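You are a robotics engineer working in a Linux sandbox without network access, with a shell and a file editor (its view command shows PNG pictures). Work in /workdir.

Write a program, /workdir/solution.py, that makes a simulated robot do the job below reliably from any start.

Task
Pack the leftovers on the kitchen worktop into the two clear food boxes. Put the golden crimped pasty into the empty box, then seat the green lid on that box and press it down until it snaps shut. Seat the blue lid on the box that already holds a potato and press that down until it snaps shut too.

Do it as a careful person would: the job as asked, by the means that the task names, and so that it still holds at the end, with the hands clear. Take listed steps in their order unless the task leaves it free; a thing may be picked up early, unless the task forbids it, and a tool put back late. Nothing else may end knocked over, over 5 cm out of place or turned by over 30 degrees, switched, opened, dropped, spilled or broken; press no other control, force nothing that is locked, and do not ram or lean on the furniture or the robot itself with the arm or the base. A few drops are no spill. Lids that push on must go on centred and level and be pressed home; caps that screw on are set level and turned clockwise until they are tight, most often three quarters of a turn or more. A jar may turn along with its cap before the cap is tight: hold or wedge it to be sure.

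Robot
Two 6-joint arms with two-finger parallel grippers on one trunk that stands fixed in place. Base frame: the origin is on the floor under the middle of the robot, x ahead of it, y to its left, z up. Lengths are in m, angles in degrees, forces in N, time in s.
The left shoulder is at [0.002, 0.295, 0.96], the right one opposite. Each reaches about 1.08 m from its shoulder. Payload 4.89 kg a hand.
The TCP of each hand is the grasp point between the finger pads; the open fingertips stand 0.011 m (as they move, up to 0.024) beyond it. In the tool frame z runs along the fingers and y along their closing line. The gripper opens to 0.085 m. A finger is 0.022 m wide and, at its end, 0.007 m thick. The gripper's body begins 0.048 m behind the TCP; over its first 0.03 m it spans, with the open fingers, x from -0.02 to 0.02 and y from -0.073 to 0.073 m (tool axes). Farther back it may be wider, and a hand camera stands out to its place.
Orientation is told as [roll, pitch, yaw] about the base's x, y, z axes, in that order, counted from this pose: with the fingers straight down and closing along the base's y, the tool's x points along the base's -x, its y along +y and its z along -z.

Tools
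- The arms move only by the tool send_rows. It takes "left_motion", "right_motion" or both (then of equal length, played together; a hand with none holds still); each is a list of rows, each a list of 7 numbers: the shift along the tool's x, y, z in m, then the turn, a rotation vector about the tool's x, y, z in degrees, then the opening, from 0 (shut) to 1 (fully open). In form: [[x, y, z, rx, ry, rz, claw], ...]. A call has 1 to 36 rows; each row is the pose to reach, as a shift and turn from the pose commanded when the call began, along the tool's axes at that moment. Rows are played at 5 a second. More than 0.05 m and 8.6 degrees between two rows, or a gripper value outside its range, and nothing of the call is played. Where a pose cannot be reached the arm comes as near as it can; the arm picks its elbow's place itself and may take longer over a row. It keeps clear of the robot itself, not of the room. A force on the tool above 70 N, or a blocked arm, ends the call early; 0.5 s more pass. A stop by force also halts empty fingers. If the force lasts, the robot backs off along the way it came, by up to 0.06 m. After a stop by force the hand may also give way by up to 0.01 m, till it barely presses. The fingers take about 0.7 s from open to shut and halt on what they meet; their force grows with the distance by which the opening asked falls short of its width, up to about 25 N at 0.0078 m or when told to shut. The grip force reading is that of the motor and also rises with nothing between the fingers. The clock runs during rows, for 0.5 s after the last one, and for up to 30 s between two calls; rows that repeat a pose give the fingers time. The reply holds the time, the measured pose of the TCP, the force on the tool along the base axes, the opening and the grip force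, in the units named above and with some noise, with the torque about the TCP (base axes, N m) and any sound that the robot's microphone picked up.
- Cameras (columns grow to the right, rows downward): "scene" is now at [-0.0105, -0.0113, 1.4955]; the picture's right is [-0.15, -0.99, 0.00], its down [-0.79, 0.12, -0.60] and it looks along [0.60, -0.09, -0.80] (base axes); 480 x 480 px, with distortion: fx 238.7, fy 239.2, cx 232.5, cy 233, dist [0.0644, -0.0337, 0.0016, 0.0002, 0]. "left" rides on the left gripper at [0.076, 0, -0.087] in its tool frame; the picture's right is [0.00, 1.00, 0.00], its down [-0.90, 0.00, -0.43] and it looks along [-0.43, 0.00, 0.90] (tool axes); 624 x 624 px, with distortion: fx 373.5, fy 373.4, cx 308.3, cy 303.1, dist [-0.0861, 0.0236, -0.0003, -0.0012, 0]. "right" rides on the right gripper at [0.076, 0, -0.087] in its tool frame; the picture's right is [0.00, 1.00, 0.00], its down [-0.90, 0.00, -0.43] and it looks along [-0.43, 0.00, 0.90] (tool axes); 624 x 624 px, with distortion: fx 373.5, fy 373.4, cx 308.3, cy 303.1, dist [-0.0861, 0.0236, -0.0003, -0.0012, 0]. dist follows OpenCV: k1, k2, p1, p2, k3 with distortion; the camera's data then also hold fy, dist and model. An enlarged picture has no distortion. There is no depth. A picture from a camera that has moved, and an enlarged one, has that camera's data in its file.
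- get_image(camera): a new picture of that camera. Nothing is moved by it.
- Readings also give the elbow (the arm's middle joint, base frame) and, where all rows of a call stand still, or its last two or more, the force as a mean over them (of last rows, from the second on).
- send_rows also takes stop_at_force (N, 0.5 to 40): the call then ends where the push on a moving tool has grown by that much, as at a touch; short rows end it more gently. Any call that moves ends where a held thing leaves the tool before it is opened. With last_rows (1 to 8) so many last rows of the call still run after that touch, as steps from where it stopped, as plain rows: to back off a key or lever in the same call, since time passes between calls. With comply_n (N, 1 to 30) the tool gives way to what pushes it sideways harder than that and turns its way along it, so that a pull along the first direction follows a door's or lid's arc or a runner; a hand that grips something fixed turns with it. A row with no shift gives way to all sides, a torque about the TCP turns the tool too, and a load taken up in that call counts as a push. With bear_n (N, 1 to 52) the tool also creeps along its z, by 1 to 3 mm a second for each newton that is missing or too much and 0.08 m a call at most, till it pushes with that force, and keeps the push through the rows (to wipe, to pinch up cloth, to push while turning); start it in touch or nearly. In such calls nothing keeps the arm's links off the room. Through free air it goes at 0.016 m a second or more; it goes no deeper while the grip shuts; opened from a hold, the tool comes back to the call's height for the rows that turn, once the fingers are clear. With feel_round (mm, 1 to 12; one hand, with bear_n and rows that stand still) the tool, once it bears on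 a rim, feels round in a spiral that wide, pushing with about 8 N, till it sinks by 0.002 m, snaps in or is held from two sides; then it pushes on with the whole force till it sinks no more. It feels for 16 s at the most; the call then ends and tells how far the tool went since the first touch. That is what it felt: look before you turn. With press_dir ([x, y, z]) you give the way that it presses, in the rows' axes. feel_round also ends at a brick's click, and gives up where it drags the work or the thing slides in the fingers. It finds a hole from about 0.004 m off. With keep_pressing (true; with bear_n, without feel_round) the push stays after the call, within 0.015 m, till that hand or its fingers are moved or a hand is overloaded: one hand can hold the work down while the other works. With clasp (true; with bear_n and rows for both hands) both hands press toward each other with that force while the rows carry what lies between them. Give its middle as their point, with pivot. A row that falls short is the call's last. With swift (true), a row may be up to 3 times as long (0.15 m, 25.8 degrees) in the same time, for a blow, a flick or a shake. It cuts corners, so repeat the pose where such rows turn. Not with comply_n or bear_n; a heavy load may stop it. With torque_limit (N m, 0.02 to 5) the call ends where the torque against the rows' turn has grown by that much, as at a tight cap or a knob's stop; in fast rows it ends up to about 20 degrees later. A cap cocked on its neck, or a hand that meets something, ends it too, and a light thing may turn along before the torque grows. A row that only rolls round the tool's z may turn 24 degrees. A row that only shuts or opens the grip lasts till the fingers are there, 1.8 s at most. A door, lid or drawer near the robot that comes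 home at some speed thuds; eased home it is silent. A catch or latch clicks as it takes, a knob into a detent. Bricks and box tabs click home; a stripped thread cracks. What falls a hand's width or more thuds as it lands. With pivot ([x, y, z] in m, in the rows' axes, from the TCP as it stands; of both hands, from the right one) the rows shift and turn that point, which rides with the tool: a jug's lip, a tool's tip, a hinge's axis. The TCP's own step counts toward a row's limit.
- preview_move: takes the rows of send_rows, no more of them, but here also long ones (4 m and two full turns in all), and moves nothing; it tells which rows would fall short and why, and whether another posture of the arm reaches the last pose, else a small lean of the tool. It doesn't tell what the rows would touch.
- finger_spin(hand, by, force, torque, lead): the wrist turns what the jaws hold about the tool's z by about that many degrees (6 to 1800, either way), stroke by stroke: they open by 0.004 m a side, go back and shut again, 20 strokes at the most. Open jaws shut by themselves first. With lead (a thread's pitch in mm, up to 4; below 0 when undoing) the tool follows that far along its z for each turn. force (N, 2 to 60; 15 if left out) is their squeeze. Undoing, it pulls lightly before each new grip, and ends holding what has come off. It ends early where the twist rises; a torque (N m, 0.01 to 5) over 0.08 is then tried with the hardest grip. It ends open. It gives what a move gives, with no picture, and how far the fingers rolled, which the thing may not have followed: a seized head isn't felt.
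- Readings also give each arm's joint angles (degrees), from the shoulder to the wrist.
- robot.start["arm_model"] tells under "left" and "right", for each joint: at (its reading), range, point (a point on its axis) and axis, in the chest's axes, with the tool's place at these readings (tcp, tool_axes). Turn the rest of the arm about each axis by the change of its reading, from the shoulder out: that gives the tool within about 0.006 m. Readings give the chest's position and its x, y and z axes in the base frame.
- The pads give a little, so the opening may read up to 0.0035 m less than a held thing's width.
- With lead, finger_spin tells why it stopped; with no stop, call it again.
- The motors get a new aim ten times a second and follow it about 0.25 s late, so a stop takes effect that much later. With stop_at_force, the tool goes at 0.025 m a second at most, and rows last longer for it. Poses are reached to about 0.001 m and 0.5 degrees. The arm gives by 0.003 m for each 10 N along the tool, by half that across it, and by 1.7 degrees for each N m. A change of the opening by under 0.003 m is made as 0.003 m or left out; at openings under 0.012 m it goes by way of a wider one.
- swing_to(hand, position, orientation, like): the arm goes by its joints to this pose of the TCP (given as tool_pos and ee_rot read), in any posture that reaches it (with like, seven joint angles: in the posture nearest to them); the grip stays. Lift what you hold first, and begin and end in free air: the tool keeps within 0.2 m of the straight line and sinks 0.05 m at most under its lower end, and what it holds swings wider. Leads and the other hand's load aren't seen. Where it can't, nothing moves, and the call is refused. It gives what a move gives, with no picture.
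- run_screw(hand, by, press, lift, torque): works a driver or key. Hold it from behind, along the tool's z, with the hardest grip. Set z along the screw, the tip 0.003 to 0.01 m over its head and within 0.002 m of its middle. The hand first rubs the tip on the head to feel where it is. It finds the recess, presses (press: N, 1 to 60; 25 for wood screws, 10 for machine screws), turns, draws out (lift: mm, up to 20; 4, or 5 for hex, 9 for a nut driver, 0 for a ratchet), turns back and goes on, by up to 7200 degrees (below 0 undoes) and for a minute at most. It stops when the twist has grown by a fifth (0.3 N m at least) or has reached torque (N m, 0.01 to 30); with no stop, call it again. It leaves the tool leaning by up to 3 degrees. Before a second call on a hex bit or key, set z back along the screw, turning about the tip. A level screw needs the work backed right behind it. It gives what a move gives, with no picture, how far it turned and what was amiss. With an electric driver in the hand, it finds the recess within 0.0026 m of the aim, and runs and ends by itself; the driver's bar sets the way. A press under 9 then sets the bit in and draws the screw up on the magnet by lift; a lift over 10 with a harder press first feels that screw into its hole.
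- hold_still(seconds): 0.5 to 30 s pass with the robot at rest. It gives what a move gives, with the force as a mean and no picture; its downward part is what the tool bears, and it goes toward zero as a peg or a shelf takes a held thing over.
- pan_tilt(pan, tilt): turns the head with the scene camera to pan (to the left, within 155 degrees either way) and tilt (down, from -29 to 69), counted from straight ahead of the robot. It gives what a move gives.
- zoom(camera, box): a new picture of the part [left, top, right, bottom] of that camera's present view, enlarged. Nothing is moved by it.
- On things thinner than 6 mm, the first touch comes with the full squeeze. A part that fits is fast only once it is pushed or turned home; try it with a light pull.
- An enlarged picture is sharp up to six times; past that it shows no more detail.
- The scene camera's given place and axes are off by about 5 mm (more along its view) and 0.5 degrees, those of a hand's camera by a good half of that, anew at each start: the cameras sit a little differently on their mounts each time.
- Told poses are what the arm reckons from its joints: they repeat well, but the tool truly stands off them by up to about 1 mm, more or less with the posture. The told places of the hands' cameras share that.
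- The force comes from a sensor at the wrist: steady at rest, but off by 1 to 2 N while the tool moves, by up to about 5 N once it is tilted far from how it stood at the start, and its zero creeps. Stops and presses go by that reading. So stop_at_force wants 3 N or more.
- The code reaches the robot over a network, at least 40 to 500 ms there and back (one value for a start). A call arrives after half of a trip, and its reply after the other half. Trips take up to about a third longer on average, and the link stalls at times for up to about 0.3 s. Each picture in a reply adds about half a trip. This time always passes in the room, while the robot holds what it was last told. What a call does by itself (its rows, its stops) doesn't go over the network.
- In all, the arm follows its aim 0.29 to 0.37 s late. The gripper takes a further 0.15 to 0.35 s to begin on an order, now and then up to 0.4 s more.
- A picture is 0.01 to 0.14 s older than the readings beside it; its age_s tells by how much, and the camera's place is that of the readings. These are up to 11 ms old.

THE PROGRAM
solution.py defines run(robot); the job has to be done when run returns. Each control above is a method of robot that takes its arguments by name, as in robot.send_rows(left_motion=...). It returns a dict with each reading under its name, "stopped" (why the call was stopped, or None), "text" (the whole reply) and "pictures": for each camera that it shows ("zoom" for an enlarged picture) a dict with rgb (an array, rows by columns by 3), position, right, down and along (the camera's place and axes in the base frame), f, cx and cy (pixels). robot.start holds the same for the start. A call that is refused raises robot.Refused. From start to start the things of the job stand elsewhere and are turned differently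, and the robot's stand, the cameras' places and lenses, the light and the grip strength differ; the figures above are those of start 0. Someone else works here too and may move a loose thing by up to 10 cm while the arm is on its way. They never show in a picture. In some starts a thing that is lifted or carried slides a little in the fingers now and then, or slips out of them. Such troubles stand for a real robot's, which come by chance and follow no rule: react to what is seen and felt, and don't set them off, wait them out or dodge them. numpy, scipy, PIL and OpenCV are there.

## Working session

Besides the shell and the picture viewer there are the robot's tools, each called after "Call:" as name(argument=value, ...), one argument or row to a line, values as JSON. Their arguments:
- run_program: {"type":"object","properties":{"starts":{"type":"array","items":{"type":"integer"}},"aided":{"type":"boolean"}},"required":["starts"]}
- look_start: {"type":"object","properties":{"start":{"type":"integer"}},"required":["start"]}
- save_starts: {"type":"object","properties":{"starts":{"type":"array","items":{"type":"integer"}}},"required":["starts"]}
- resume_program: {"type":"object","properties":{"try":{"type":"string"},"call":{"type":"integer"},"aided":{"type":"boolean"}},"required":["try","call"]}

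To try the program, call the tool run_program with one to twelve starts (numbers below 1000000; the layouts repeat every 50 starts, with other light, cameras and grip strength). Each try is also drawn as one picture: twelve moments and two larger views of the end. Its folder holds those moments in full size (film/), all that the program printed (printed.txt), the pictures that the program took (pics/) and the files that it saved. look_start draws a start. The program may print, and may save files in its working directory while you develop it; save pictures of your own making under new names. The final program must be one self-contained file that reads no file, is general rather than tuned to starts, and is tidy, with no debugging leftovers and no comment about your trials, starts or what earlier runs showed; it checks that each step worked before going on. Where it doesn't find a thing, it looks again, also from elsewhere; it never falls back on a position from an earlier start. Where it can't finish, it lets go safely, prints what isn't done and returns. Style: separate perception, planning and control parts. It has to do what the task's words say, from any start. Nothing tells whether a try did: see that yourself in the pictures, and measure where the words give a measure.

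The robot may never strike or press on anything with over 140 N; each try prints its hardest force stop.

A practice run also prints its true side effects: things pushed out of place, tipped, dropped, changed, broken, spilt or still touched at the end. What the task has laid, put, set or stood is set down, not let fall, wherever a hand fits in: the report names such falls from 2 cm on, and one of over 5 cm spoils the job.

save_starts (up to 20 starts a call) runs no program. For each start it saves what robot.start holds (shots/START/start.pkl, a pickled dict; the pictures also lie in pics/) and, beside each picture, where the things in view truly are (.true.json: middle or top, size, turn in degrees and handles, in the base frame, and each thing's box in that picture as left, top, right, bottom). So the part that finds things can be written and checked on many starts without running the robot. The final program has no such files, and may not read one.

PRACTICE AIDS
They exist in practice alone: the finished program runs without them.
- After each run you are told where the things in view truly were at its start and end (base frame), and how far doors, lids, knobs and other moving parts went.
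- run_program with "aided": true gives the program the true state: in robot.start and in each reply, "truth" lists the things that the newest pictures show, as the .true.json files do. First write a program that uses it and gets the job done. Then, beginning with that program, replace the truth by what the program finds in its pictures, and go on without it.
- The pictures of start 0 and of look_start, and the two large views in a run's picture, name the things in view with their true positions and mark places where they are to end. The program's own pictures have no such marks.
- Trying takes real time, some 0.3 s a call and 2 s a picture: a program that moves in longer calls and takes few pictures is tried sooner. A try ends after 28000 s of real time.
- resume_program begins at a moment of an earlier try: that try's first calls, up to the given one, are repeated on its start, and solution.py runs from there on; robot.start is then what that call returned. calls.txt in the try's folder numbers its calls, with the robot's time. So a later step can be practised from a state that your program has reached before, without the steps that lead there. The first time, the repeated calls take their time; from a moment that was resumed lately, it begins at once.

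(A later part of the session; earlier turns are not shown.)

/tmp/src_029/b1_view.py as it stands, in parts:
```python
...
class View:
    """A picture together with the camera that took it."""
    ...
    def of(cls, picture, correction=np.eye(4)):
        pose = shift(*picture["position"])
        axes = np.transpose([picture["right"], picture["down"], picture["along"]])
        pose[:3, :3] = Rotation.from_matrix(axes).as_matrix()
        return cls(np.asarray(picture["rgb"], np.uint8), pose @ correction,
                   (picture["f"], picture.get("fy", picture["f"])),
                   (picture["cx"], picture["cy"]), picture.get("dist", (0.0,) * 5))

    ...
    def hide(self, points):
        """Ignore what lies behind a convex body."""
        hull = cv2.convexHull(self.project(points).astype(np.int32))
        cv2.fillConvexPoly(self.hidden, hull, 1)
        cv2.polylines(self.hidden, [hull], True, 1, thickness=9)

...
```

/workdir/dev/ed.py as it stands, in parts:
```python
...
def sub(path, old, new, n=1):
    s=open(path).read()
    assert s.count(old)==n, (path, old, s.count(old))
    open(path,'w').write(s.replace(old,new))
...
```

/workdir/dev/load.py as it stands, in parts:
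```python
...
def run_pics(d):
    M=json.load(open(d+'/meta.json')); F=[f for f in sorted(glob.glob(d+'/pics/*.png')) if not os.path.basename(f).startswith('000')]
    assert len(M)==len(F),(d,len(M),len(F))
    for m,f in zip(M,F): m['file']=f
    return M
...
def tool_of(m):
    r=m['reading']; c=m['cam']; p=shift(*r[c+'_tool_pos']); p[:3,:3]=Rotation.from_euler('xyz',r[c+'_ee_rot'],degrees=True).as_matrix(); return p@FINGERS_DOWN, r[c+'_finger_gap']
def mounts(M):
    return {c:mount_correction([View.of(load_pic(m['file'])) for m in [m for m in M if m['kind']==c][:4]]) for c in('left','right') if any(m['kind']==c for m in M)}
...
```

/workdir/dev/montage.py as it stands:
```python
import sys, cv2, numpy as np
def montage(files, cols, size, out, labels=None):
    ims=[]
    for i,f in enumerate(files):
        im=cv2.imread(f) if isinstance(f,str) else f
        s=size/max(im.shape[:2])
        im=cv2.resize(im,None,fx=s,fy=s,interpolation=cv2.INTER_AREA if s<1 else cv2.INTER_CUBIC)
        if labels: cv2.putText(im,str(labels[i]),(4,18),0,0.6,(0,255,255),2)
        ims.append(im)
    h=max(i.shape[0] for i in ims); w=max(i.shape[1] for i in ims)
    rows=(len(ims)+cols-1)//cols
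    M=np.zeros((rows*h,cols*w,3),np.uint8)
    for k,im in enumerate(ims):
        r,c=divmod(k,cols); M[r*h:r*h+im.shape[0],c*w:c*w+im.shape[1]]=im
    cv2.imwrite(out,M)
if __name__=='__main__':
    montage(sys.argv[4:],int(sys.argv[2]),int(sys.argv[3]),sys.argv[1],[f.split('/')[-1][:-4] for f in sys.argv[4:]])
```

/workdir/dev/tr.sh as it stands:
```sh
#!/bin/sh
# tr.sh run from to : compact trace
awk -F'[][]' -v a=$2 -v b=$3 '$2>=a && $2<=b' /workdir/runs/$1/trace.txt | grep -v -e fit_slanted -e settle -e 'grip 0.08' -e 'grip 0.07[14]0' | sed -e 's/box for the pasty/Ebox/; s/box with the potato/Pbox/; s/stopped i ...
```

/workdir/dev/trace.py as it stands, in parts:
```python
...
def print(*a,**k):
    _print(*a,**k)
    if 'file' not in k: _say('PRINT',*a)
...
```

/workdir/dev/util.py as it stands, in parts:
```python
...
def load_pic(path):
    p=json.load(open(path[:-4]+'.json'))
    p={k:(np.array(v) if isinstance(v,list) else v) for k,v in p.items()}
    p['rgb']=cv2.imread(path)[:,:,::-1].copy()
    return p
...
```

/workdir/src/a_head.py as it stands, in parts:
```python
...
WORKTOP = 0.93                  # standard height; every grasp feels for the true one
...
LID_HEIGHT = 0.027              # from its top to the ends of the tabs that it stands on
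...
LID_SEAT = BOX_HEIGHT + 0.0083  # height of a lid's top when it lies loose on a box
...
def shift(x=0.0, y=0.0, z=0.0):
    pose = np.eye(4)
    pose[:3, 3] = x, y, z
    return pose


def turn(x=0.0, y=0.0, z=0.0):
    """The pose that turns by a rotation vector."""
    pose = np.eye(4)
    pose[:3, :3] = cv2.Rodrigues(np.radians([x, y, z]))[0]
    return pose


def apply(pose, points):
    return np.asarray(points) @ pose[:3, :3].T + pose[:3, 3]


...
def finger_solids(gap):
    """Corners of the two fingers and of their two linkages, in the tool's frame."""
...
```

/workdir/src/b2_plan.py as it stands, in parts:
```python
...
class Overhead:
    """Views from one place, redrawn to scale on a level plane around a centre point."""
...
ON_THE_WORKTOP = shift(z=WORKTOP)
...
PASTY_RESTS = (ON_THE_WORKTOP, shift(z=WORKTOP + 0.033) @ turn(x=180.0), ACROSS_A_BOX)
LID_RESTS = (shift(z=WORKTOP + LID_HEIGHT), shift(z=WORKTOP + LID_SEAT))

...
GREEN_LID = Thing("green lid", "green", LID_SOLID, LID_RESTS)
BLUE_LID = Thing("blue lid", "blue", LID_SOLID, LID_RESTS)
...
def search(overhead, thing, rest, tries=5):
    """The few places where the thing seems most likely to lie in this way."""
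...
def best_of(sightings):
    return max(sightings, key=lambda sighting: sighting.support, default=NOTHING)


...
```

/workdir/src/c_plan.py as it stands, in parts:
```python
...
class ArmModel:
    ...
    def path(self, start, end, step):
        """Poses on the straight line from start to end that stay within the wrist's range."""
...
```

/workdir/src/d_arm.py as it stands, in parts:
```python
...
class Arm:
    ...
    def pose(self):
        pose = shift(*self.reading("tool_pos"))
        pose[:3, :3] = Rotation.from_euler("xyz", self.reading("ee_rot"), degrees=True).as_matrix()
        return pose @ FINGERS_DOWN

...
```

```bash
cd /workdir && dev/tr.sh 048_start2 120 168; echo; dev/tr.sh 048_start4 114 150; echo; dev/tr.sh 048_start6 138 176
```

```text
[123] PRINT   [123] STOP  6 (left hand): the held thing left the tool
[123] PRINT Setback:  6 (left hand): the held thing left the tool
[124] grip 0.0156 z 1.0291 gap 0.0160 g 0.0
[125] DONE let_go_safely left lean 9
[128] see blue lid 0.75/0.75 [0.4829 0.1452 1.0040 y85.9 t13.8] TRUE [0.486, 0.145, 0.994] y-94.0 t14
[130] see blue lid 1.00/1.00 [0.4826 0.1448 1.0034 y86.0 t14.0] TRUE [0.486, 0.145, 0.994] y-94.0 t14
[132] feel False [-0.6 -0.2 -0.6] z 1.0371 gap 0.0299 g 0.1
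[133] feel False [0.6 0.2 0.5] z 1.0134 gap 0.0299 g 0.0
[137] grip 0.0000 z 1.0145 gap 0.0000 g 25.5
[137] PRINT Setback: the fingers missed the lid's rim
[138] grip 0.0120 z 1.0145 gap 0.0121 g 0.0
[139] DONE let_go_safely left lean 14
[142] see blue lid 1.00/1.00 [0.4814 0.1450 1.0036 y86.3 t14.4] TRUE [0.484, 0.145, 0.994] y-94.0 t15
[144] feel False [-0.6  0.2  0.1] z 1.0376 gap 0.0304 g 0.0
[145] feel False [ 0.9 -0.1  0.1] z 1.0129 gap 0.0304 g 0.1
[149] grip 0.0000 z 1.0129 gap 0.0000 g 25.8
[149] PRINT Setback: the fingers missed the lid's rim
[150] grip 0.0120 z 1.0128 gap 0.0121 g 0.0
[151] DONE let_go_safely left lean 14
[154] see blue lid 1.00/1.00 [0.4779 0.1452 1.0028 y87.4 t16.3] TRUE [0.481, 0.145, 0.993] y-93.0 t17
[156] feel False [ 0.  -0.5 -0.1] z 1.0348 gap 0.0299 g 0.0
[157] feel False [ 0.1  0.  -0.7] z 1.0098 gap 0.0299 g 0.1
[161] grip 0.0000 z 1.0106 gap 0.0000 g 26.1
[161] PRINT Setback: the fingers missed the lid's rim
[162] grip 0.0120 z 1.0108 gap 0.0116 g 0.1
[163] DONE let_go_safely left lean 16
[164] PRINT   [164] heard thud
[166] see blue lid 0.02/0.83 [0.4862 0.1881 0.9570 y7.2] TRUE [0.687, 0.113, 0.989] y-117.0 t0
[168] see blue lid 0.07/0.42 [0.3737 0.0644 0.9570 y93.6] TRUE [0.687, 0.113, 0.989] y-117.0 t0

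[114] grip 0.0000 z 0.9785 gap 0.0120 g 20.2
[115] PRINT   [115] STOP  5 (right hand): the held thing left the tool
[115] PRINT Setback:  5 (right hand): the held thing left the tool
[116] grip 0.0120 z 0.9976 gap 0.0120 g 0.1
[117] DONE let_go_safely right lean 0
[120] see Pbox 0.93/1.00 [0.5027 0.1040 y86.8] TRUE [0.502, 0.104, 0.96] y-93.0 t0
[122] see blue lid 1.00/1.00 [0.5180 0.2731 0.9570 y86.9] TRUE [0.518, 0.273, 0.948] y-93.0 t0
[124] feel False [ 0.  -0.4 -0.1] z 1.0021 gap 0.0300 g 0.1
[126] feel True [0.5 0.  7.3] z 0.9765 gap 0.0300 g 0.0
[130] grip 0.0000 z 0.9779 gap 0.0120 g 19.1
[131] DONE pick_up right lean 0
[132] PRINT   [132] STOP  8 (right hand): the held thing left the tool
[132] PRINT Setback:  8 (right hand): the held thing left the tool
[133] grip 0.0120 z 1.0600 gap 0.0120 g 0.1
[133] DONE let_go_safely right lean 0
[136] see blue lid 0.75/0.89 [0.6227 0.1417 0.9570 y63.4] TRUE [0.625, 0.142, 0.938] y-116.0 t180
[138] see blue lid 0.73/1.00 [0.6255 0.1450 0.9570 y63.4] TRUE [0.625, 0.142, 0.938] y-116.0 t180
[140] feel False [0.4 0.  0.4] z 1.0026 gap 0.0300 g 0.1
[141] feel False [-0.5 -0.1 -0.4] z 0.9688 gap 0.0300 g 0.0
[141] PRINT Setback: the fingers did not come down where they should
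[142] grip 0.0330 z 0.9689 gap 0.0332 g 0.0
[143] DONE let_go_safely right lean 0
[146] see Pbox 0.91/1.00 [0.5030 0.1041 y86.9] TRUE [0.502, 0.104, 0.96] y-93.0 t0
[148] see blue lid 0.73/1.00 [0.6257 0.1452 0.9570 y63.4] TRUE [0.625, 0.142, 0.938] y-116.0 t180
[150] feel False [0.2 0.  0.2] z 1.0024 gap 0.0300 g 0.0

[138] DONE pick_up left lean 1
[139] PRINT   [139] STOP  4 (left hand): the held thing left the tool
[139] PRINT Setback:  4 (left hand): the held thing left the tool
[140] grip 0.0120 z 1.0600 gap 0.0117 g 0.0
[140] DONE let_go_safely left lean 0
[143] see blue lid 0.47/0.48 [0.4861 0.3358 0.9570 y96.3] TRUE [0.486, 0.335, 0.948] y-83.0 t0
[145] see blue lid 1.00/1.00 [0.4858 0.3355 0.9570 y96.2] TRUE [0.486, 0.335, 0.948] y-83.0 t0
[147] feel False [0.5 0.2 0.2] z 1.0024 gap 0.0303 g 0.0
[149] feel True [-0.6 -0.1  7.2] z 0.9764 gap 0.0303 g 0.3
[153] grip 0.0000 z 0.9774 gap 0.0120 g 21.1
[154] DONE pick_up left lean 0
[156] check_load blue lid 0.47/0.48 (-1.0 -0.1 -1.3 mm; 1.7 -0.4 0.0 deg) [0.5726 0.1629 1.0393 y89.8 t1.5] TRUE [0.572, 0.163, 1.031] y-90.0 t2
[157] bring_over Pbox 0.42/0.44 (1.0 0.7 0.0 mm; 0.0 0.0 -0.6 deg) [0.5069 0.1657 y88.8] TRUE [0.508, 0.165, 0.96] y-91.0 t0
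[158] PRINT   [158] STOP  5 (left hand): the held thing left the tool
[158] PRINT Setback:  5 (left hand): the held thing left the tool
[159] grip 0.0120 z 1.0516 gap 0.0120 g 0.0
[159] DONE let_go_safely left lean 0
[162] see blue lid 0.66/0.83 [0.6325 0.1501 0.9570 y80.2] TRUE [0.639, 0.148, 0.938] y-99.0 t180
[164] see blue lid 0.72/1.00 [0.6369 0.1505 0.9570 y80.3] TRUE [0.639, 0.148, 0.938] y-99.0 t180
[166] feel False [0.6 0.  0.3] z 1.0025 gap 0.0297 g 0.1
[167] feel False [ 0.5 -0.6 -0.4] z 0.9688 gap 0.0297 g 0.1
[167] PRINT Setback: the fingers did not come down where they should
[168] grip 0.0417 z 0.9687 gap 0.0417 g 0.0
[169] DONE let_go_safely left lean 0
[172] see Pbox 0.90/1.00 [0.5076 0.1651 y89.0] TRUE [0.508, 0.165, 0.96] y-91.0 t0
[174] see blue lid 0.72/1.00 [0.6374 0.1508 0.9570 y80.3] TRUE [0.639, 0.148, 0.938] y-99.0 t180
[176] feel False [ 0.4 -0.2 -0.3] z 1.0019 gap 0.0303 g 0.1
```

```bash
cd /workdir && dev/tr.sh 048_start8 64 200; dev/tr.sh 048_start8 260 290; echo; dev/tr.sh 048_start16 50 80; ls -la --time-style=full-iso runs/04[78]*/film.png | awk '{print $7,$9}'
```

```text
[64] bring_over Ebox 0.39/0.41 (0.6 0.2 0.0 mm; 0.0 -0.0 0.0 deg) [0.7112 -0.2130 y172.7] TRUE [0.712, -0.214, 0.96] y-7.0 t0
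[67] feel False [ 0.2  0.5 -0.5] z 1.0242 gap 0.0122 g 35.6
[68] PRINT   [68] STOP  14 (right hand): the held thing left the tool
[68] PRINT Setback:  14 (right hand): the held thing left the tool
[69] grip 0.0120 z 1.0218 gap 0.0122 g 0.2
[70] DONE let_go_safely right lean 3
[73] see green lid 0.98/1.00 [0.7133 -0.2052 0.9993 y172.3] TRUE [0.714, -0.206, 0.991] y-8.0 t0
[75] feel False [ 0.4  0.1 -0.4] z 1.0441 gap 0.0300 g 0.0
[77] feel True [0.1 0.3 6.2] z 1.0177 gap 0.0300 g 0.1
[79] grip 0.0000 z 1.0186 gap 0.0122 g 35.2
[80] PRINT   [80] STOP  6 (right hand): the held thing left the tool
[80] PRINT Setback:  6 (right hand): the held thing left the tool
[81] grip 0.0120 z 1.0438 gap 0.0125 g 0.0
[81] DONE let_go_safely right lean 0
[84] see green lid 0.98/1.00 [0.7148 -0.1934 1.0039 y172.5 t10.1] TRUE [0.715, -0.196, 0.995] y-7.0 t11
[86] feel False [-0.1  0.3  0.4] z 1.0571 gap 0.0300 g 0.1
[87] feel False [ 0.2 -0.   0.3] z 1.0319 gap 0.0300 g 0.0
[91] grip 0.0000 z 1.0328 gap 0.0000 g 28.9
[91] PRINT Setback: the fingers missed the lid's rim
[92] grip 0.0120 z 1.0327 gap 0.0122 g 0.1
[93] DONE let_go_safely right lean 10
[96] see green lid 0.94/1.00 [0.7134 -0.1963 1.0040 y173.2 t9.9] TRUE [0.714, -0.199, 0.996] y-7.0 t10
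[98] feel False [ 0.3 -0.6  0.3] z 1.0570 gap 0.0300 g 0.1
[99] feel False [ 0.3  0.7 -0.6] z 1.0310 gap 0.0300 g 0.1
[103] grip 0.0000 z 1.0313 gap 0.0122 g 36.0
[105] PRINT   [105] STOP  5 (right hand): the held thing left the tool
[105] PRINT Setback:  5 (right hand): the held thing left the tool
[106] grip 0.0120 z 1.0605 gap 0.0125 g 0.0
[106] DONE let_go_safely right lean 0
[109] see green lid 1.00/1.00 [0.7170 -0.1728 1.0016 y-5.0 t15.5] TRUE [0.717, -0.177, 0.993] y-5.0 t16
[111] feel False [ 0.2 -0.1  0.1] z 1.0575 gap 0.0304 g 0.0
[112] feel False [ 0.2  0.2 -0.3] z 1.0326 gap 0.0304 g 0.0
[115] PRINT   [115] STOP  10 (right hand): the held thing left the tool
[115] grip 0.0000 z 1.0334 gap 0.0000 g 20.1
[115] PRINT Setback: the fingers missed the lid's rim
[116] grip 0.0120 z 1.0339 gap 0.0122 g 0.1
[117] DONE let_go_safely right lean 15
[120] see green lid 1.00/1.00 [0.7183 -0.1649 0.9998 y173.2 t19.5] TRUE [0.719, -0.169, 0.992] y-7.0 t20
[122] feel False [ 0.2  0.1 -0.2] z 1.0573 gap 0.0300 g 0.1
[123] feel False [-0.7 -0.1  0.4] z 1.0338 gap 0.0300 g 0.0
[127] grip 0.0000 z 1.0349 gap 0.0000 g 28.6
[127] PRINT Setback: the fingers missed the lid's rim
[128] grip 0.0120 z 1.0344 gap 0.0122 g 0.0
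[129] DONE let_go_safely right lean 20
[132] see green lid 0.98/1.00 [0.7178 -0.1687 1.0007 y173.3 t17.7] TRUE [0.718, -0.172, 0.992] y-7.0 t18
[134] feel False [-0.1  0.   0. ] z 1.0577 gap 0.0300 g 0.0
[135] feel False [-0.4  0.2 -0.3] z 1.0331 gap 0.0300 g 0.1
[139] grip 0.0000 z 1.0337 gap 0.0000 g 28.8
[139] PRINT Setback: the fingers missed the lid's rim
[140] grip 0.0120 z 1.0338 gap 0.0122 g 0.1
[141] DONE let_go_safely right lean 18
[144] see green lid 0.97/1.00 [0.7175 -0.1722 1.0016 y173.7 t15.6] TRUE [0.717, -0.176, 0.993] y-6.0 t16
[146] feel False [-0.2  0.5 -0. ] z 1.0575 gap 0.0304 g 0.1
[147] feel False [ 0.4 -0.2  0. ] z 1.0330 gap 0.0304 g 0.0
[151] grip 0.0000 z 1.0336 gap 0.0000 g 29.5
[151] PRINT Setback: the fingers missed the lid's rim
[152] grip 0.0120 z 1.0336 gap 0.0122 g 0.0
[153] DONE let_go_safely right lean 16
[156] see green lid 0.97/1.00 [0.7167 -0.1767 1.0018 y173.6 t14.2] TRUE [0.717, -0.18, 0.994] y-6.0 t14
[158] feel False [ 0.1 -0.1 -0.2] z 1.0567 gap 0.0304 g 0.0
[159] feel False [ 0.1  0.6 -0.4] z 1.0318 gap 0.0304 g 0.2
[162] grip 0.0000 z 1.0318 gap 0.0122 g 35.9
[164] DONE pick_up right lean 0
[166] check_load green lid 0.41/0.58 (-1.0 -0.0 -0.7 mm; 0.9 -0.8 -0.0 deg) [0.7211 -0.1483 1.0382 y172.5 t1.6] TRUE [0.721, -0.15, 1.03] y-7.0 t1
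[167] bring_over Ebox 0.39/0.39 (-0.3 -7.5 0.0 mm; 0.0 -0.0 0.0 deg) [0.7130 -0.2055 y172.7] TRUE [0.713, -0.206, 0.96] y-7.0 t0
[169] check_load green lid 0.43/0.58 (-0.2 -0.0 -0.2 mm; 0.2 -0.6 -0.0 deg) [0.7210 -0.1413 1.0400 y173.0 t0.4] TRUE [0.722, -0.142, 1.031] y-7.0 t1
[170] bring_over Ebox 0.39/0.41 (0.5 -0.2 0.0 mm; 0.0 -0.0 0.1 deg) [0.7126 -0.2053 y172.8] TRUE [0.713, -0.206, 0.96] y-7.0 t0
[172] PRINT   [172] STOP  3 (right hand): the held thing left the tool
[172] PRINT Setback:  3 (right hand): the held thing left the tool
[173] grip 0.0120 z 1.0404 gap 0.0125 g 0.1
[173] DONE let_go_safely right lean 9
[176] see green lid 0.97/1.00 [0.7120 -0.2100 1.0037 y172.6 t9.4] TRUE [0.713, -0.21, 0.996] y-7.0 t9
[178] feel False [-0.   0.2 -0.3] z 1.0418 gap 0.0300 g 0.1
[179] feel False [ 0.1 -0.1  0.2] z 1.0171 gap 0.0300 g 0.0
[183] grip 0.0000 z 1.0211 gap 0.0000 g 25.6
[183] PRINT Setback: the fingers missed the lid's rim
[184] grip 0.0120 z 1.0206 gap 0.0118 g 0.0
[185] DONE let_go_safely right lean 10
[188] see green lid 0.98/1.00 [0.7134 -0.2058 0.9993 y172.7] TRUE [0.714, -0.207, 0.991] y-7.0 t0
[190] feel False [-0.   0.5  0.3] z 1.0448 gap 0.0304 g 0.1
[192] feel True [ 0.2 -0.6  6.1] z 1.0176 gap 0.0304 g 0.1
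[196] grip 0.0000 z 1.0197 gap 0.0122 g 35.6
[197] DONE pick_up right lean 0
[199] check_load green lid 0.43/0.56 (-1.1 -0.0 -0.0 mm; 0.1 -0.9 -0.0 deg) [0.7230 -0.1410 1.0397 y172.4 t0.9] TRUE [0.723, -0.142, 1.031] y-8.0 t0
[200] bring_over Ebox 0.39/0.42 (0.2 0.8 0.0 mm; 0.0 -0.0 0.1 deg) [0.7127 -0.2063 y172.9] TRUE [0.714, -0.207, 0.96] y-7.0 t0
[260] feel True [0.6 0.4 3.2] z 1.0182 gap 0.0000 g 25.6
[264] PRINT   [264] heard snap
[264] press None z 1.0165 gap 0.0000 g 26.2
[265] DONE press_lid right lean 0
[268] see green lid 0.98/1.00 [0.7131 -0.2014 0.9993 y172.6] TRUE [0.713, -0.202, 0.989] y-7.0 t0
[270] feel False [-0.3  0.2  0.3] z 1.0448 gap 0.0304 g 0.0
[272] feel True [-0.4  0.5  4.9] z 1.0164 gap 0.0304 g 0.0
[276] grip 0.0000 z 1.0177 gap 0.0122 g 21.8
[277] feel False [ 0.4 -0.   0. ] z 1.0177 gap 0.0122 g 21.6
[278] grip 0.0242 z 1.0177 gap 0.0239 g 0.0
[282] see green lid 0.97/1.00 [0.7123 -0.2165 0.9993 y-7.3] TRUE [0.713, -0.218, 0.989] y-7.0 t0
[282] DONE put_back right lean 0
[282] DONE put_back right lean 0
[284] END pasty [0.711, -0.223, 0.962] 178.0 24
[284] END food box [0.713, -0.218, 0.96] -7.0 0
[284] END food box [0.5, 0.034, 0.96] -96.0 0
[284] END lid [0.713, -0.218, 0.989] -7.0 0
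[284] END lid [0.5, 0.034, 0.989] -96.0 0

[51] feel True [-0.1 -0.2  7.4] z 0.9766 gap 0.0300 g 0.3
[55] grip 0.0000 z 0.9785 gap 0.0118 g 34.3
[56] DONE pick_up left lean 0
[58] check_load green lid 0.55/0.58 (-0.7 -0.0 -0.4 mm; 0.5 -0.7 -0.0 deg) [0.6230 -0.1010 1.0379 y149.0 t0.9] TRUE [0.622, -0.101, 1.029] y-31.0 t0
[59] bring_over Ebox 0.38/0.42 (0.4 0.7 0.0 mm; 0.0 -0.0 -0.2 deg) [0.5873 -0.1558 y149.2] TRUE [0.588, -0.155, 0.96] y-30.0 t0
[63] feel False [ 0.2 -0.1  0.5] z 1.0268 gap 0.0118 g 33.4
[65] check_load green lid 0.52/0.58 (-1.3 -0.0 -0.5 mm; 0.7 -0.8 -0.0 deg) [0.5905 -0.1526 1.0023 y149.5 t2.4] TRUE [0.59, -0.152, 0.994] y-31.0 t3
[67] PRINT   [67] STOP  4 (left hand): the force on the tool passed its limit at 70 N (the readings
[67] PRINT Setback:  4 (left hand): the force on the tool passed its limit at 70 N (the readings are from after the stop)
[68] grip 0.0120 z 1.0226 gap 0.0115 g 0.0
[69] DONE let_go_safely left lean 0
[72] see green lid 0.89/1.00 [0.5864 -0.1582 0.9993 y149.0] TRUE [0.586, -0.158, 0.991] y-31.0 t0
[74] feel False [-0.1 -0.  -0.5] z 1.0440 gap 0.0303 g 0.1
[76] feel True [-0.4 -0.   6.9] z 1.0184 gap 0.0303 g 0.7
[79] grip 0.0000 z 1.0195 gap 0.0118 g 34.1
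[80] DONE pick_up left lean 0
00:00:00.000000000 runs/047_start1/film.png
00:00:00.000000000 runs/047_start13/film.png
00:00:00.000000000 runs/047_start21/film.png
00:00:00.000000000 runs/047_start7/film.png
00:00:00.000000000 runs/048_start0/film.png
00:00:00.000000000 runs/048_start10/film.png
00:00:00.000000000 runs/048_start11/film.png
00:00:00.000000000 runs/048_start14/film.png
00:00:00.000000000 runs/048_start16/film.png
00:00:00.000000000 runs/048_start17/film.png
00:00:00.000000000 runs/048_start18/film.png
00:00:00.000000000 runs/048_start2/film.png
00:00:00.000000000 runs/048_start4/film.png
00:00:00.000000000 runs/048_start6/film.png
00:00:00.000000000 runs/048_start8/film.png
00:00:00.000000000 runs/048_start9/film.png
```

```bash
cd /workdir
python3 - <<'E'
import json,pickle
m=json.load(open('runs/048_start6/meta.json'))
print([(i,x['call'],x['cam']) for i,x in enumerate(m) if 155<x['call']<176])
s=pickle.load(open('shots/0/start.pkl','rb'))
print(s['arm_model']['left']['range'])
E
ls runs/048_start6/pics | grep png | sed -n 28,40p; cat dev/lay.py dev/ed.py; ls dev
```

```text
[(33, 156, 'left'), (34, 157, 'left'), (35, 162, 'left'), (36, 164, 'left'), (37, 172, 'left'), (38, 174, 'left')]
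[[-170.0, 170.0], [-95.0, 112.0], [0.0, 0.0], [2.0, 164.0], [-66.0, 273.0], [-170.0, 170.0], [-175.0, 175.0]]
148_right.png
150_right.png
156_left.png
159_left.png
161_left.png
163_left.png
165_left.png
179_left.png
181_left.png
194_left.png
195_left.png
200_left.png
202_left.png
from load import *
from util import truth,room
def layout(s):
    T=truth(s); st=pickle.load(open(f'/workdir/shots/{s}/start.pkl','rb'))
    ms={k:ArmModel(st['arm_model'][k],st['chest position']) for k in('left','right')}
    pa=[true_pose(t) for t in T if t['name']=='pasty']; bs=[true_pose(t) for t in T if t['name']=='food box']; ls=[true_pose(t) for t in T if t['name']=='lid']
    P={}
    if pa: P[PASTY]=at_height(pa[0],WORKTOP)
    if len(bs)==2:
        P[PASTY_BOX],P[POTATO_BOX]=bs; R=bs[1]@turn(z=90)
        P[GREEN_LID]=R@shift(-.011,-.34,LID_HEIGHT)@turn(z=90); P[BLUE_LID]=R@shift(.01,.17,LID_HEIGHT)@turn(z=90)
        for l in ls:
            k=GREEN_LID if relative(R,l)[1,3]<0 else BLUE_LID; P[k]=at_height(l,WORKTOP+LID_HEIGHT)
    else: R=None
    return ms,P,R,st
if __name__=='__main__':
  for s in range(35):
    ms,P,R,st=layout(s); o='%2d '%s; w='right'
    for k,b in ((PASTY,PASTY_BOX),(GREEN_LID,PASTY_BOX),(BLUE_LID,POTATO_BOX)):
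        t=plan_transfer(ms,k,b,P,w)
        if np.isinf(t.cost):
            k=plan_stroke(ms,k,b,P,w); o+='| STROKE %s %.0f o%.2f l%.0f %s'%(k.side,k.cost,k.opening,lean_of(k.start),k.way); continue
        w=t.side; c,seat=best_seat(ms[w],k,t.hold,b,P)
        o+='| %s %2.0f l%2.0f/%2.0f'%(t.side[0],t.cost,lean_of(t.hold),abs(1e3*apply(t.hold,(0,0,.025))[0]))
    if o.count('l 0/ 0')<3: print(o)
A='/workdir/src/a_head.py'; V='/workdir/src/b1_view.py'; B='/workdir/src/b2_plan.py'; C='/workdir/src/c_plan.py'; D='/workdir/src/d_arm.py'; E='/workdir/src/e_job.py'
def sub(path, old, new, n=1):
    s=open(path).read()
    assert s.count(old)==n, (path, old, s.count(old))
    open(path,'w').write(s.replace(old,new))
def between(path, a, b, new):
    s=open(path).read(); i=s.index(a); j=s.index(b,i)
    open(path,'w').write(s[:i]+new+s[j:])
base.py
build.sh
calib.pkl
e1.py
e10.py
e2.py
e3.py
e4.py
e5.py
e6.py
e7.py
e8.py
e9.py
ed.py
grips.py
inhand.pkl
lay.py
load.py
montage.py
rec.py
resume.py
sum.sh
t1.py
t10.py
t11.py
t12.py
t13.py
t14.py
t15.py
t16.py
t17.py
t18.py
t2.py
t20.py
t21.py
t22.py
t23.py
t24.py
t25.py
t26.py
t3.py
t4.py
t5.py
t6.py
t7.py
t8.py
t9.py
tr.sh
trace.py
util.py
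```

```bash
cd /workdir && cat dev/load.py dev/t26.py; grep -n get_image runs/048_start6/calls.txt | awk '$1+0>150 && $1+0<180'; ls runs/048_start6/pics | grep png | sed -n 34,48p | tr '\n' ' '; ls runs/048_start2/pics | grep png | sed -n 24,44p | tr '\n' ' '; python3 - <<'E'
import json,glob,cv2,numpy as np
def pic(run,call):
    m=json.load(open(f'runs/{run}/meta.json')); fs=sorted([f for f in glob.glob(f'runs/{run}/pics/*.png') if '/000_' not in f],key=lambda f:int(f.split('/')[-1].split('_')[0]))
    print(len(m),len(fs))
    i=[x['call'] for x in m].index(call); return cv2.imread(fs[i])
cv2.imwrite('/tmp/m.png',np.vstack([np.hstack([pic('048_start6',164),pic('048_start4',138)]),np.hstack([pic('048_start2',130),pic('048_start8',120)])]))
E
```

```text
import sys,json,glob,os,pickle
import numpy as np, cv2
sys.path.insert(0,'/workdir/dev')
from util import load_pic
from montage import montage
np.set_printoptions(precision=2,suppress=True,linewidth=160)
for f in sorted(glob.glob('/workdir/src/[a-c]*.py')): exec(compile(open(f).read(),f,'exec'))
def true_pose(t):
    z={'pasty':t['centre'][2]-0.0175,'food box':0.93,'lid':t['centre'][2]+0.0085}[t['name']]
    return shift(t['centre'][0],t['centre'][1],z)@turn(z=t['yaw'])
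def run_pics(d):
    M=json.load(open(d+'/meta.json')); F=[f for f in sorted(glob.glob(d+'/pics/*.png')) if not os.path.basename(f).startswith('000')]
    assert len(M)==len(F),(d,len(M),len(F))
    for m,f in zip(M,F): m['file']=f
    return M
def err(p,t,period=180):
    r=relative(t,p); return '(%5.1f %5.1f %5.1f)'%(r[0,3]*1e3,r[1,3]*1e3,(yaw_of(r)+period/2)%period-period/2)
def draw(o,items,im=None):
    im=np.clip(o.rgb*170,0,255).astype(np.uint8).copy() if im is None else im
    for kind,pose in items:
        px=o.project(apply(pose,silhouette(o,kind,pose,100)[0]))
        for u,v in px: cv2.circle(im,(int(round(u)),int(round(v))),1,(255,0,0),-1)
    return im
def tool_of(m):
    r=m['reading']; c=m['cam']; p=shift(*r[c+'_tool_pos']); p[:3,:3]=Rotation.from_euler('xyz',r[c+'_ee_rot'],degrees=True).as_matrix(); return p@FINGERS_DOWN, r[c+'_finger_gap']
def mounts(M):
    return {c:mount_correction([View.of(load_pic(m['file'])) for m in [m for m in M if m['kind']==c][:4]]) for c in('left','right') if any(m['kind']==c for m in M)}
def rel(a,b):
    r=relative(a,b); return '(%.1f %.1f %.1f mm; %.1f %.1f %.1f deg)'%(*(r[:3,3]*1e3),*rotation_vector(r))
def grid(ims,n,out='view/m.png'):
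    ims=list(ims); ims+=[ims[0]*0]*(-len(ims)%n); cv2.imwrite(out,np.vstack([np.hstack(ims[i:i+n]) for i in range(0,len(ims),n)])[:,:,::-1])
from load import *
D=[d for d in pickle.load(open('/workdir/dev/inhand.pkl','rb')) if d['run'][:3]=='046' and lean_of(d['tool'])<5 or d['run'] in('034_start2','034_start5')]
def V0(o,c,r,own,oth,br): return ramp((own-np.maximum(r,oth))/(br+.2),.02,.18)
def V1(o,c,r,own,oth,br): return ramp((own-np.maximum(r,oth-(.25*r if c=='green' else 0)))/(np.minimum(br,.8)+.2),.02,.18)
def V2(o,c,r,own,oth,br):
    cue=V0(o,c,r,own,oth,br); raw=o.raw
    core=cv2.dilate((cv2.erode(cue,o.disc(.002))>.8).astype(np.uint8),o.disc(.007))
    lid=np.median(raw[cue>.9].max(axis=1)); white=np.percentile(raw.max(axis=2)[o.seen&(cue<.1)],90)
    g=ramp(raw.max(axis=2),white*.95,white*1.2)*(own>r)
    return np.minimum(1,cue+g*core)
_b=Overhead.balanced
def bal(s,rgb): s.raw=np.nan_to_num(rgb); return _b(s,rgb)
Overhead.balanced=bal
R={}
for d in D:
    v=View.of(load_pic(d['file']),d['mount']); c=d['colour']; th=GREEN_LID if c=='green' else BLUE_LID
    for b in apply(d['tool'],finger_solids(d['gap'])): v.hide(b)
    e=d['tool']@np.linalg.inv(d['hold']); o=Overhead([v],e[:3,3],.18,.0005); nan=np.isnan(o.cue(c))
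    rgb=cv2.GaussianBlur(o.rgb,(0,0),.7); r,g,b=cv2.split(rgb); row=[]
    for V in(V0,V1,V2):
        o.cues[c]=np.where(nan,np.nan,V(o,c,r,*((g,b) if c=='green' else (b,g)),rgb.max(axis=2))).astype(np.float32)
        s=fit_outline(o,th,e,HELD_BY_THE_RIM,apply(d['hold'],(0,0,fingertip_reach(d['gap'])-.002)))
        row+=[abs(tilt_of(s.pose)-d['tilt']),abs((apply(s.pose,(0,0,-.0085))-d['true'])@e[:3,0])*1e3,1-s.agreement]
    R.setdefault(d['run'],[]).append(row)
for k,v in R.items(): print(k.ljust(12),' | '.join('%.1f %.1f %.2f'%tuple(x) for x in np.max(v,axis=0).reshape(-1,3)))
156:156 389.9 s get_image
157:157 390.3 s get_image
162:162 401.7 s get_image
164:164 405.5 s get_image
172:172 430.7 s get_image
174:174 433.7 s get_image
165_left.png 179_left.png 181_left.png 194_left.png 195_left.png 200_left.png 202_left.png 211_left.png 214_left.png 223_left.png 225_left.png 234_left.png 236_left.png 245_left.png 247_left.png 115_left.png 130_left.png 132_left.png 145_left.png 146_left.png 159_left.png 161_left.png 175_left.png 189_left.png 202_left.png 205_left.png 207_left.png 209_left.png 214_zoom.png 215_zoom.png 216_zoom.png 217_zoom.png 218_zoom.png 219_zoom.png 220_zoom.png 221_zoom.png 81 81
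71 71
512 512
50 50
```

View /tmp/m.png

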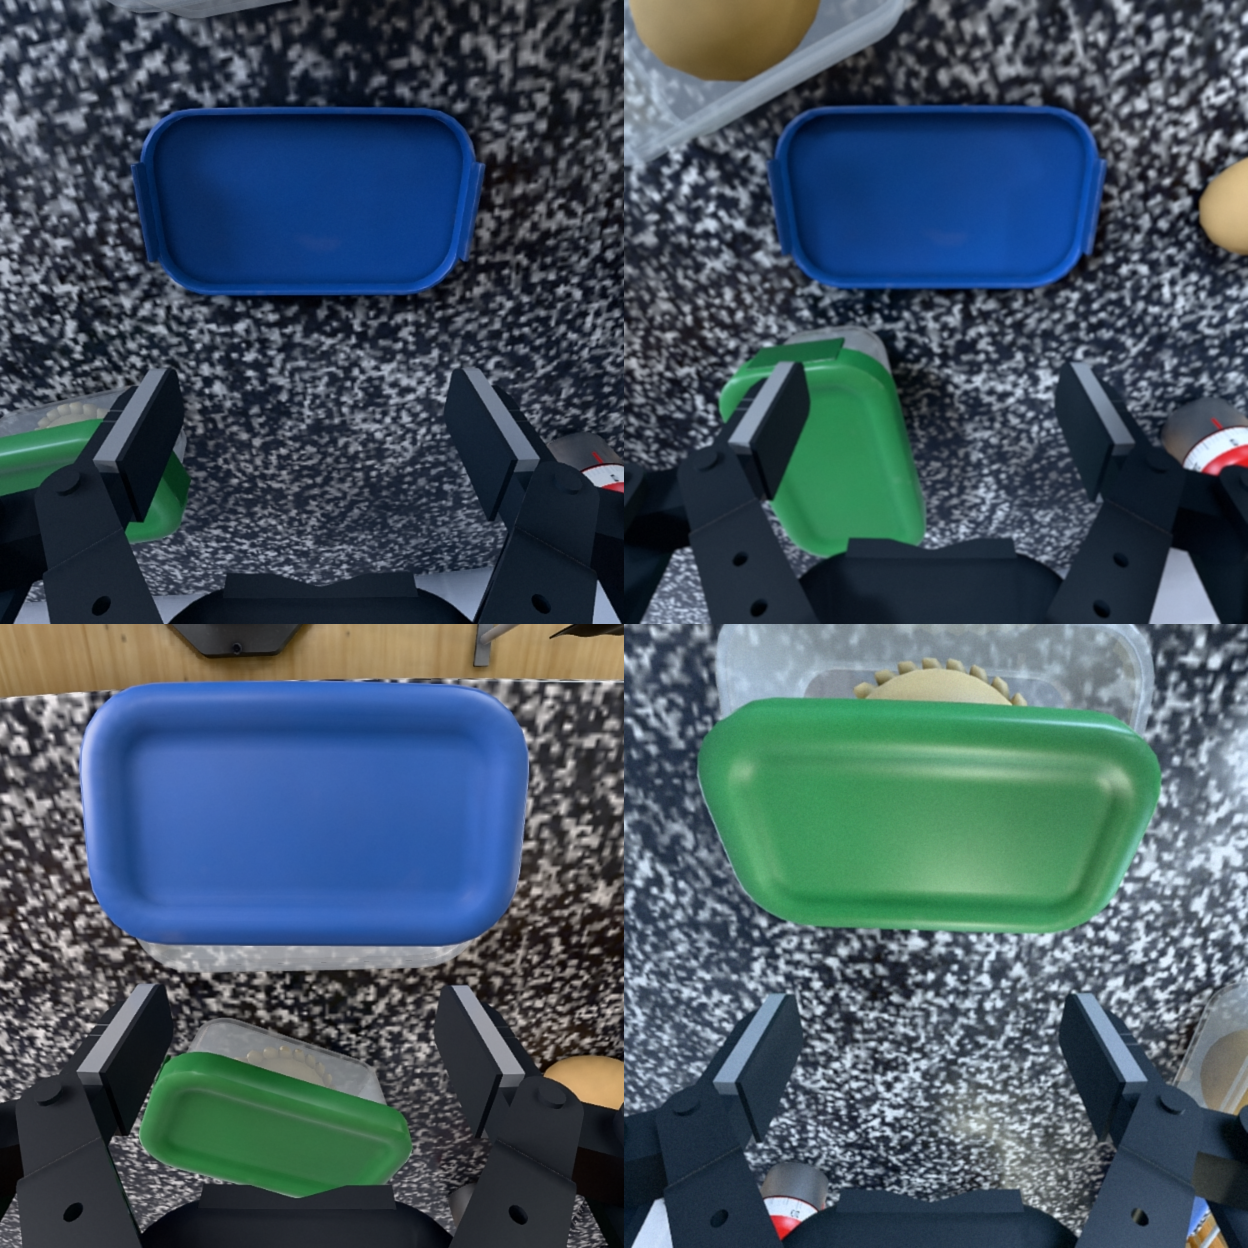

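```bash
cd /workdir && cp -r src /tmp/src_048 && python3 - <<'E'
import sys; sys.path.insert(0,'dev')
from ed import *
sub(B,"LID_RESTS = (shift(z=WORKTOP + LID_HEIGHT), shift(z=WORKTOP + LID_SEAT))",
"ON_ITS_BACK = ON_THE_WORKTOP @ turn(x=180.0)\nLID_RESTS = (shift(z=WORKTOP + LID_HEIGHT), shift(z=WORKTOP + LID_SEAT), ON_ITS_BACK)")
sub('dev/load.py',"sorted(glob.glob(d+'/pics/*.png'))","sorted(glob.glob(d+'/pics/*.png'),key=lambda f:int(os.path.basename(f).split('_')[0]))")
E
cat > dev/t27.py <<'E'
from load import *
import re,time
for run,hi in [a.split(':') for a in sys.argv[1:]]:
    d='/workdir/runs/'+run; M=run_pics(d); mt=mounts(M); by={m['call']:m for m in M}
    for l in open(d+'/trace.txt'):
        g=re.match(r'\[(\d+)\] see (\w+) lid (\S+) \[(\S+) (\S+) (\S+) y(\S+) t(\S+)\] (.*)',l)
        if not g or int(g[1])>int(hi): continue
        m=by[int(g[1])]
        if m['kind']=='zoom': continue
        th=GREEN_LID if g[2]=='green' else BLUE_LID; tool,gap=tool_of(m)
        v=View.of(load_pic(m['file']),mt[m['cam']])
        for b in apply(tool,finger_solids(gap)): v.hide(b)
        o=Overhead([v],[float(g[i]) for i in(4,5,6)],.18,.0005); t=time.time()
        S=[best_of(search(o,th,r)) for r in th.rests]
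        print(run,g[1],g[2],' '.join('%.2f/%.2f'%(s.support,s.visible) for s in S),g[3],np.round(best_of(S).pose[:2,3]*1e3,1),g[9][:45],'%.1fs'%(time.time()-t))
E
cd dev; export OMP_NUM_THREADS=1; (python3 t27.py 048_start6:175 > /tmp/a.txt &  python3 t27.py 048_start4:150 048_start2:160 > /tmp/b.txt; wait); cat /tmp/a.txt /tmp/b.txt
```

```text
048_start6 47 green 0.94/1.00 0.33/1.00 0.56/1.00 0.94/1.00 [ 493.3 -175.1] TRUE [0.494, -0.175, 0.948] y-91.0 t0 [0.94,  1.4s
048_start6 61 green 0.42/0.42 0.22/0.36 0.34/0.42 0.42/0.42 [ 477.6 -177.6] TRUE [0.478, -0.177, 0.948] y-90.0 t0 [0.94,  1.3s
048_start6 63 green 0.94/1.00 0.27/1.00 0.50/1.00 0.94/1.00 [ 478.  -176.9] TRUE [0.478, -0.177, 0.948] y-90.0 t0 [0.94,  1.5s
048_start6 77 green 0.44/0.44 0.22/0.38 0.36/0.44 0.44/0.44 [ 495.3 -163.3] TRUE [0.496, -0.163, 0.948] y-92.0 t0 [0.94,  1.4s
048_start6 79 green 0.95/1.00 0.27/1.00 0.48/1.00 0.95/1.00 [ 495.2 -162.7] TRUE [0.496, -0.163, 0.948] y-92.0 t0 [0.94,  1.5s
048_start6 104 green 0.36/1.00 0.92/1.00 0.39/1.00 0.92/1.00 [782.9 -47.2] TRUE [0.783, -0.047, 0.991] y-84.0 t0 [0.982, 1.4s
048_start6 118 blue 1.00/1.00 0.27/1.00 0.44/1.00 1.00/1.00 [519.7 334.8] TRUE [0.52, 0.335, 0.948] y-91.0 t0 [0.94, 0. 1.4s
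048_start6 131 blue 1.00/1.00 0.27/1.00 0.44/1.00 1.00/1.00 [519.4 334.8] TRUE [0.52, 0.335, 0.948] y-91.0 t0 [0.94, 0. 1.5s
048_start6 143 blue 0.50/0.50 0.27/0.36 0.44/0.48 0.47/0.48 [486.1 336. ] TRUE [0.486, 0.335, 0.948] y-83.0 t0 [0.94, 0 1.3s
048_start6 145 blue 1.00/1.00 0.25/1.00 0.45/1.00 1.00/1.00 [485.9 335.5] TRUE [0.486, 0.335, 0.948] y-83.0 t0 [0.94, 0 1.5s
048_start6 162 blue 0.61/0.83 0.31/0.84 0.72/0.83 0.66/0.83 [637.6 145.8] TRUE [0.639, 0.148, 0.938] y-99.0 t180 [0.93, 1.5s
048_start6 164 blue 0.72/1.00 0.28/1.00 0.75/1.00 0.72/1.00 [638.1 148.9] TRUE [0.639, 0.148, 0.938] y-99.0 t180 [0.93, 1.5s
048_start6 174 blue 0.72/1.00 0.28/1.00 0.77/1.00 0.72/1.00 [638.5 149.2] TRUE [0.639, 0.148, 0.938] y-99.0 t180 [0.93, 1.4s
048_start4 47 green 0.95/1.00 0.31/1.00 0.61/1.00 0.95/1.00 [ 475.1 -235.4] TRUE [0.475, -0.235, 0.948] y-93.0 t0 [0.94,  1.5s
048_start4 63 green 0.36/0.36 0.22/0.30 0.31/0.36 0.36/0.36 [ 457.3 -221.7] TRUE [0.456, -0.222, 0.948] y-80.0 t0 [0.94,  1.4s
048_start4 65 green 0.95/1.00 0.30/1.00 0.64/1.00 0.95/1.00 [ 456.6 -222.1] TRUE [0.456, -0.222, 0.948] y-80.0 t0 [0.94,  1.4s
048_start4 90 green 0.36/1.00 1.00/1.00 0.44/1.00 1.00/1.00 [735.4  15.9] TRUE [0.736, 0.016, 0.991] y-18.0 t0 [0.982,  1.4s
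048_start4 106 blue 1.00/1.00 0.28/1.00 0.45/1.00 1.00/1.00 [520.9 273.1] TRUE [0.521, 0.273, 0.948] y-93.0 t0 [0.94, 0 1.6s
048_start4 122 blue 1.00/1.00 0.26/1.00 0.48/1.00 1.00/1.00 [518.  273.1] TRUE [0.518, 0.273, 0.948] y-93.0 t0 [0.94, 0 1.5s
048_start4 136 blue 0.74/0.91 0.30/0.84 0.70/0.89 0.75/0.89 [622.8 141.9] TRUE [0.625, 0.142, 0.938] y-116.0 t180 [0.93 1.5s
048_start4 138 blue 0.73/1.00 0.30/1.00 0.75/1.00 0.73/1.00 [626.4 143.8] TRUE [0.625, 0.142, 0.938] y-116.0 t180 [0.93 1.4s
048_start4 148 blue 0.73/1.00 0.30/1.00 0.72/1.00 0.73/1.00 [625.7 145.2] TRUE [0.625, 0.142, 0.938] y-116.0 t180 [0.93 1.4s
048_start2 50 green 0.95/1.00 0.33/1.00 0.45/1.00 0.95/1.00 [ 488.  -195.3] TRUE [0.488, -0.196, 0.948] y-92.0 t0 [0.94,  1.4s
048_start2 65 green 0.94/1.00 0.27/1.00 0.50/1.00 0.94/1.00 [ 517.7 -198.7] TRUE [0.518, -0.199, 0.948] y-92.0 t0 [0.94,  1.5s
048_start2 90 green 0.40/1.00 0.95/1.00 0.42/1.00 0.95/1.00 [685.6 113.1] TRUE [0.686, 0.113, 0.991] y-117.0 t0 [0.982, 1.5s
048_start2 105 blue 1.00/1.00 0.27/0.69 0.45/1.00 1.00/1.00 [528.2 313.2] TRUE [0.529, 0.313, 0.948] y-92.0 t0 [0.94, 0 1.4s
048_start2 128 blue 0.42/1.00 0.53/0.80 0.39/1.00 0.75/0.75 [488.4 145.2] TRUE [0.486, 0.145, 0.994] y-94.0 t14 [0.974, 1.5s
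048_start2 130 blue 0.42/1.00 0.61/1.00 0.39/1.00 1.00/1.00 [488.9 146.3] TRUE [0.486, 0.145, 0.994] y-94.0 t14 [0.974, 1.7s
048_start2 142 blue 0.45/1.00 0.70/1.00 0.39/1.00 1.00/1.00 [487.5 146.6] TRUE [0.484, 0.145, 0.994] y-94.0 t15 [0.973, 1.7s
048_start2 154 blue 0.42/1.00 0.62/1.00 0.38/1.00 1.00/1.00 [484.1 142.9] TRUE [0.481, 0.145, 0.993] y-93.0 t17 [0.971, 1.5s
```

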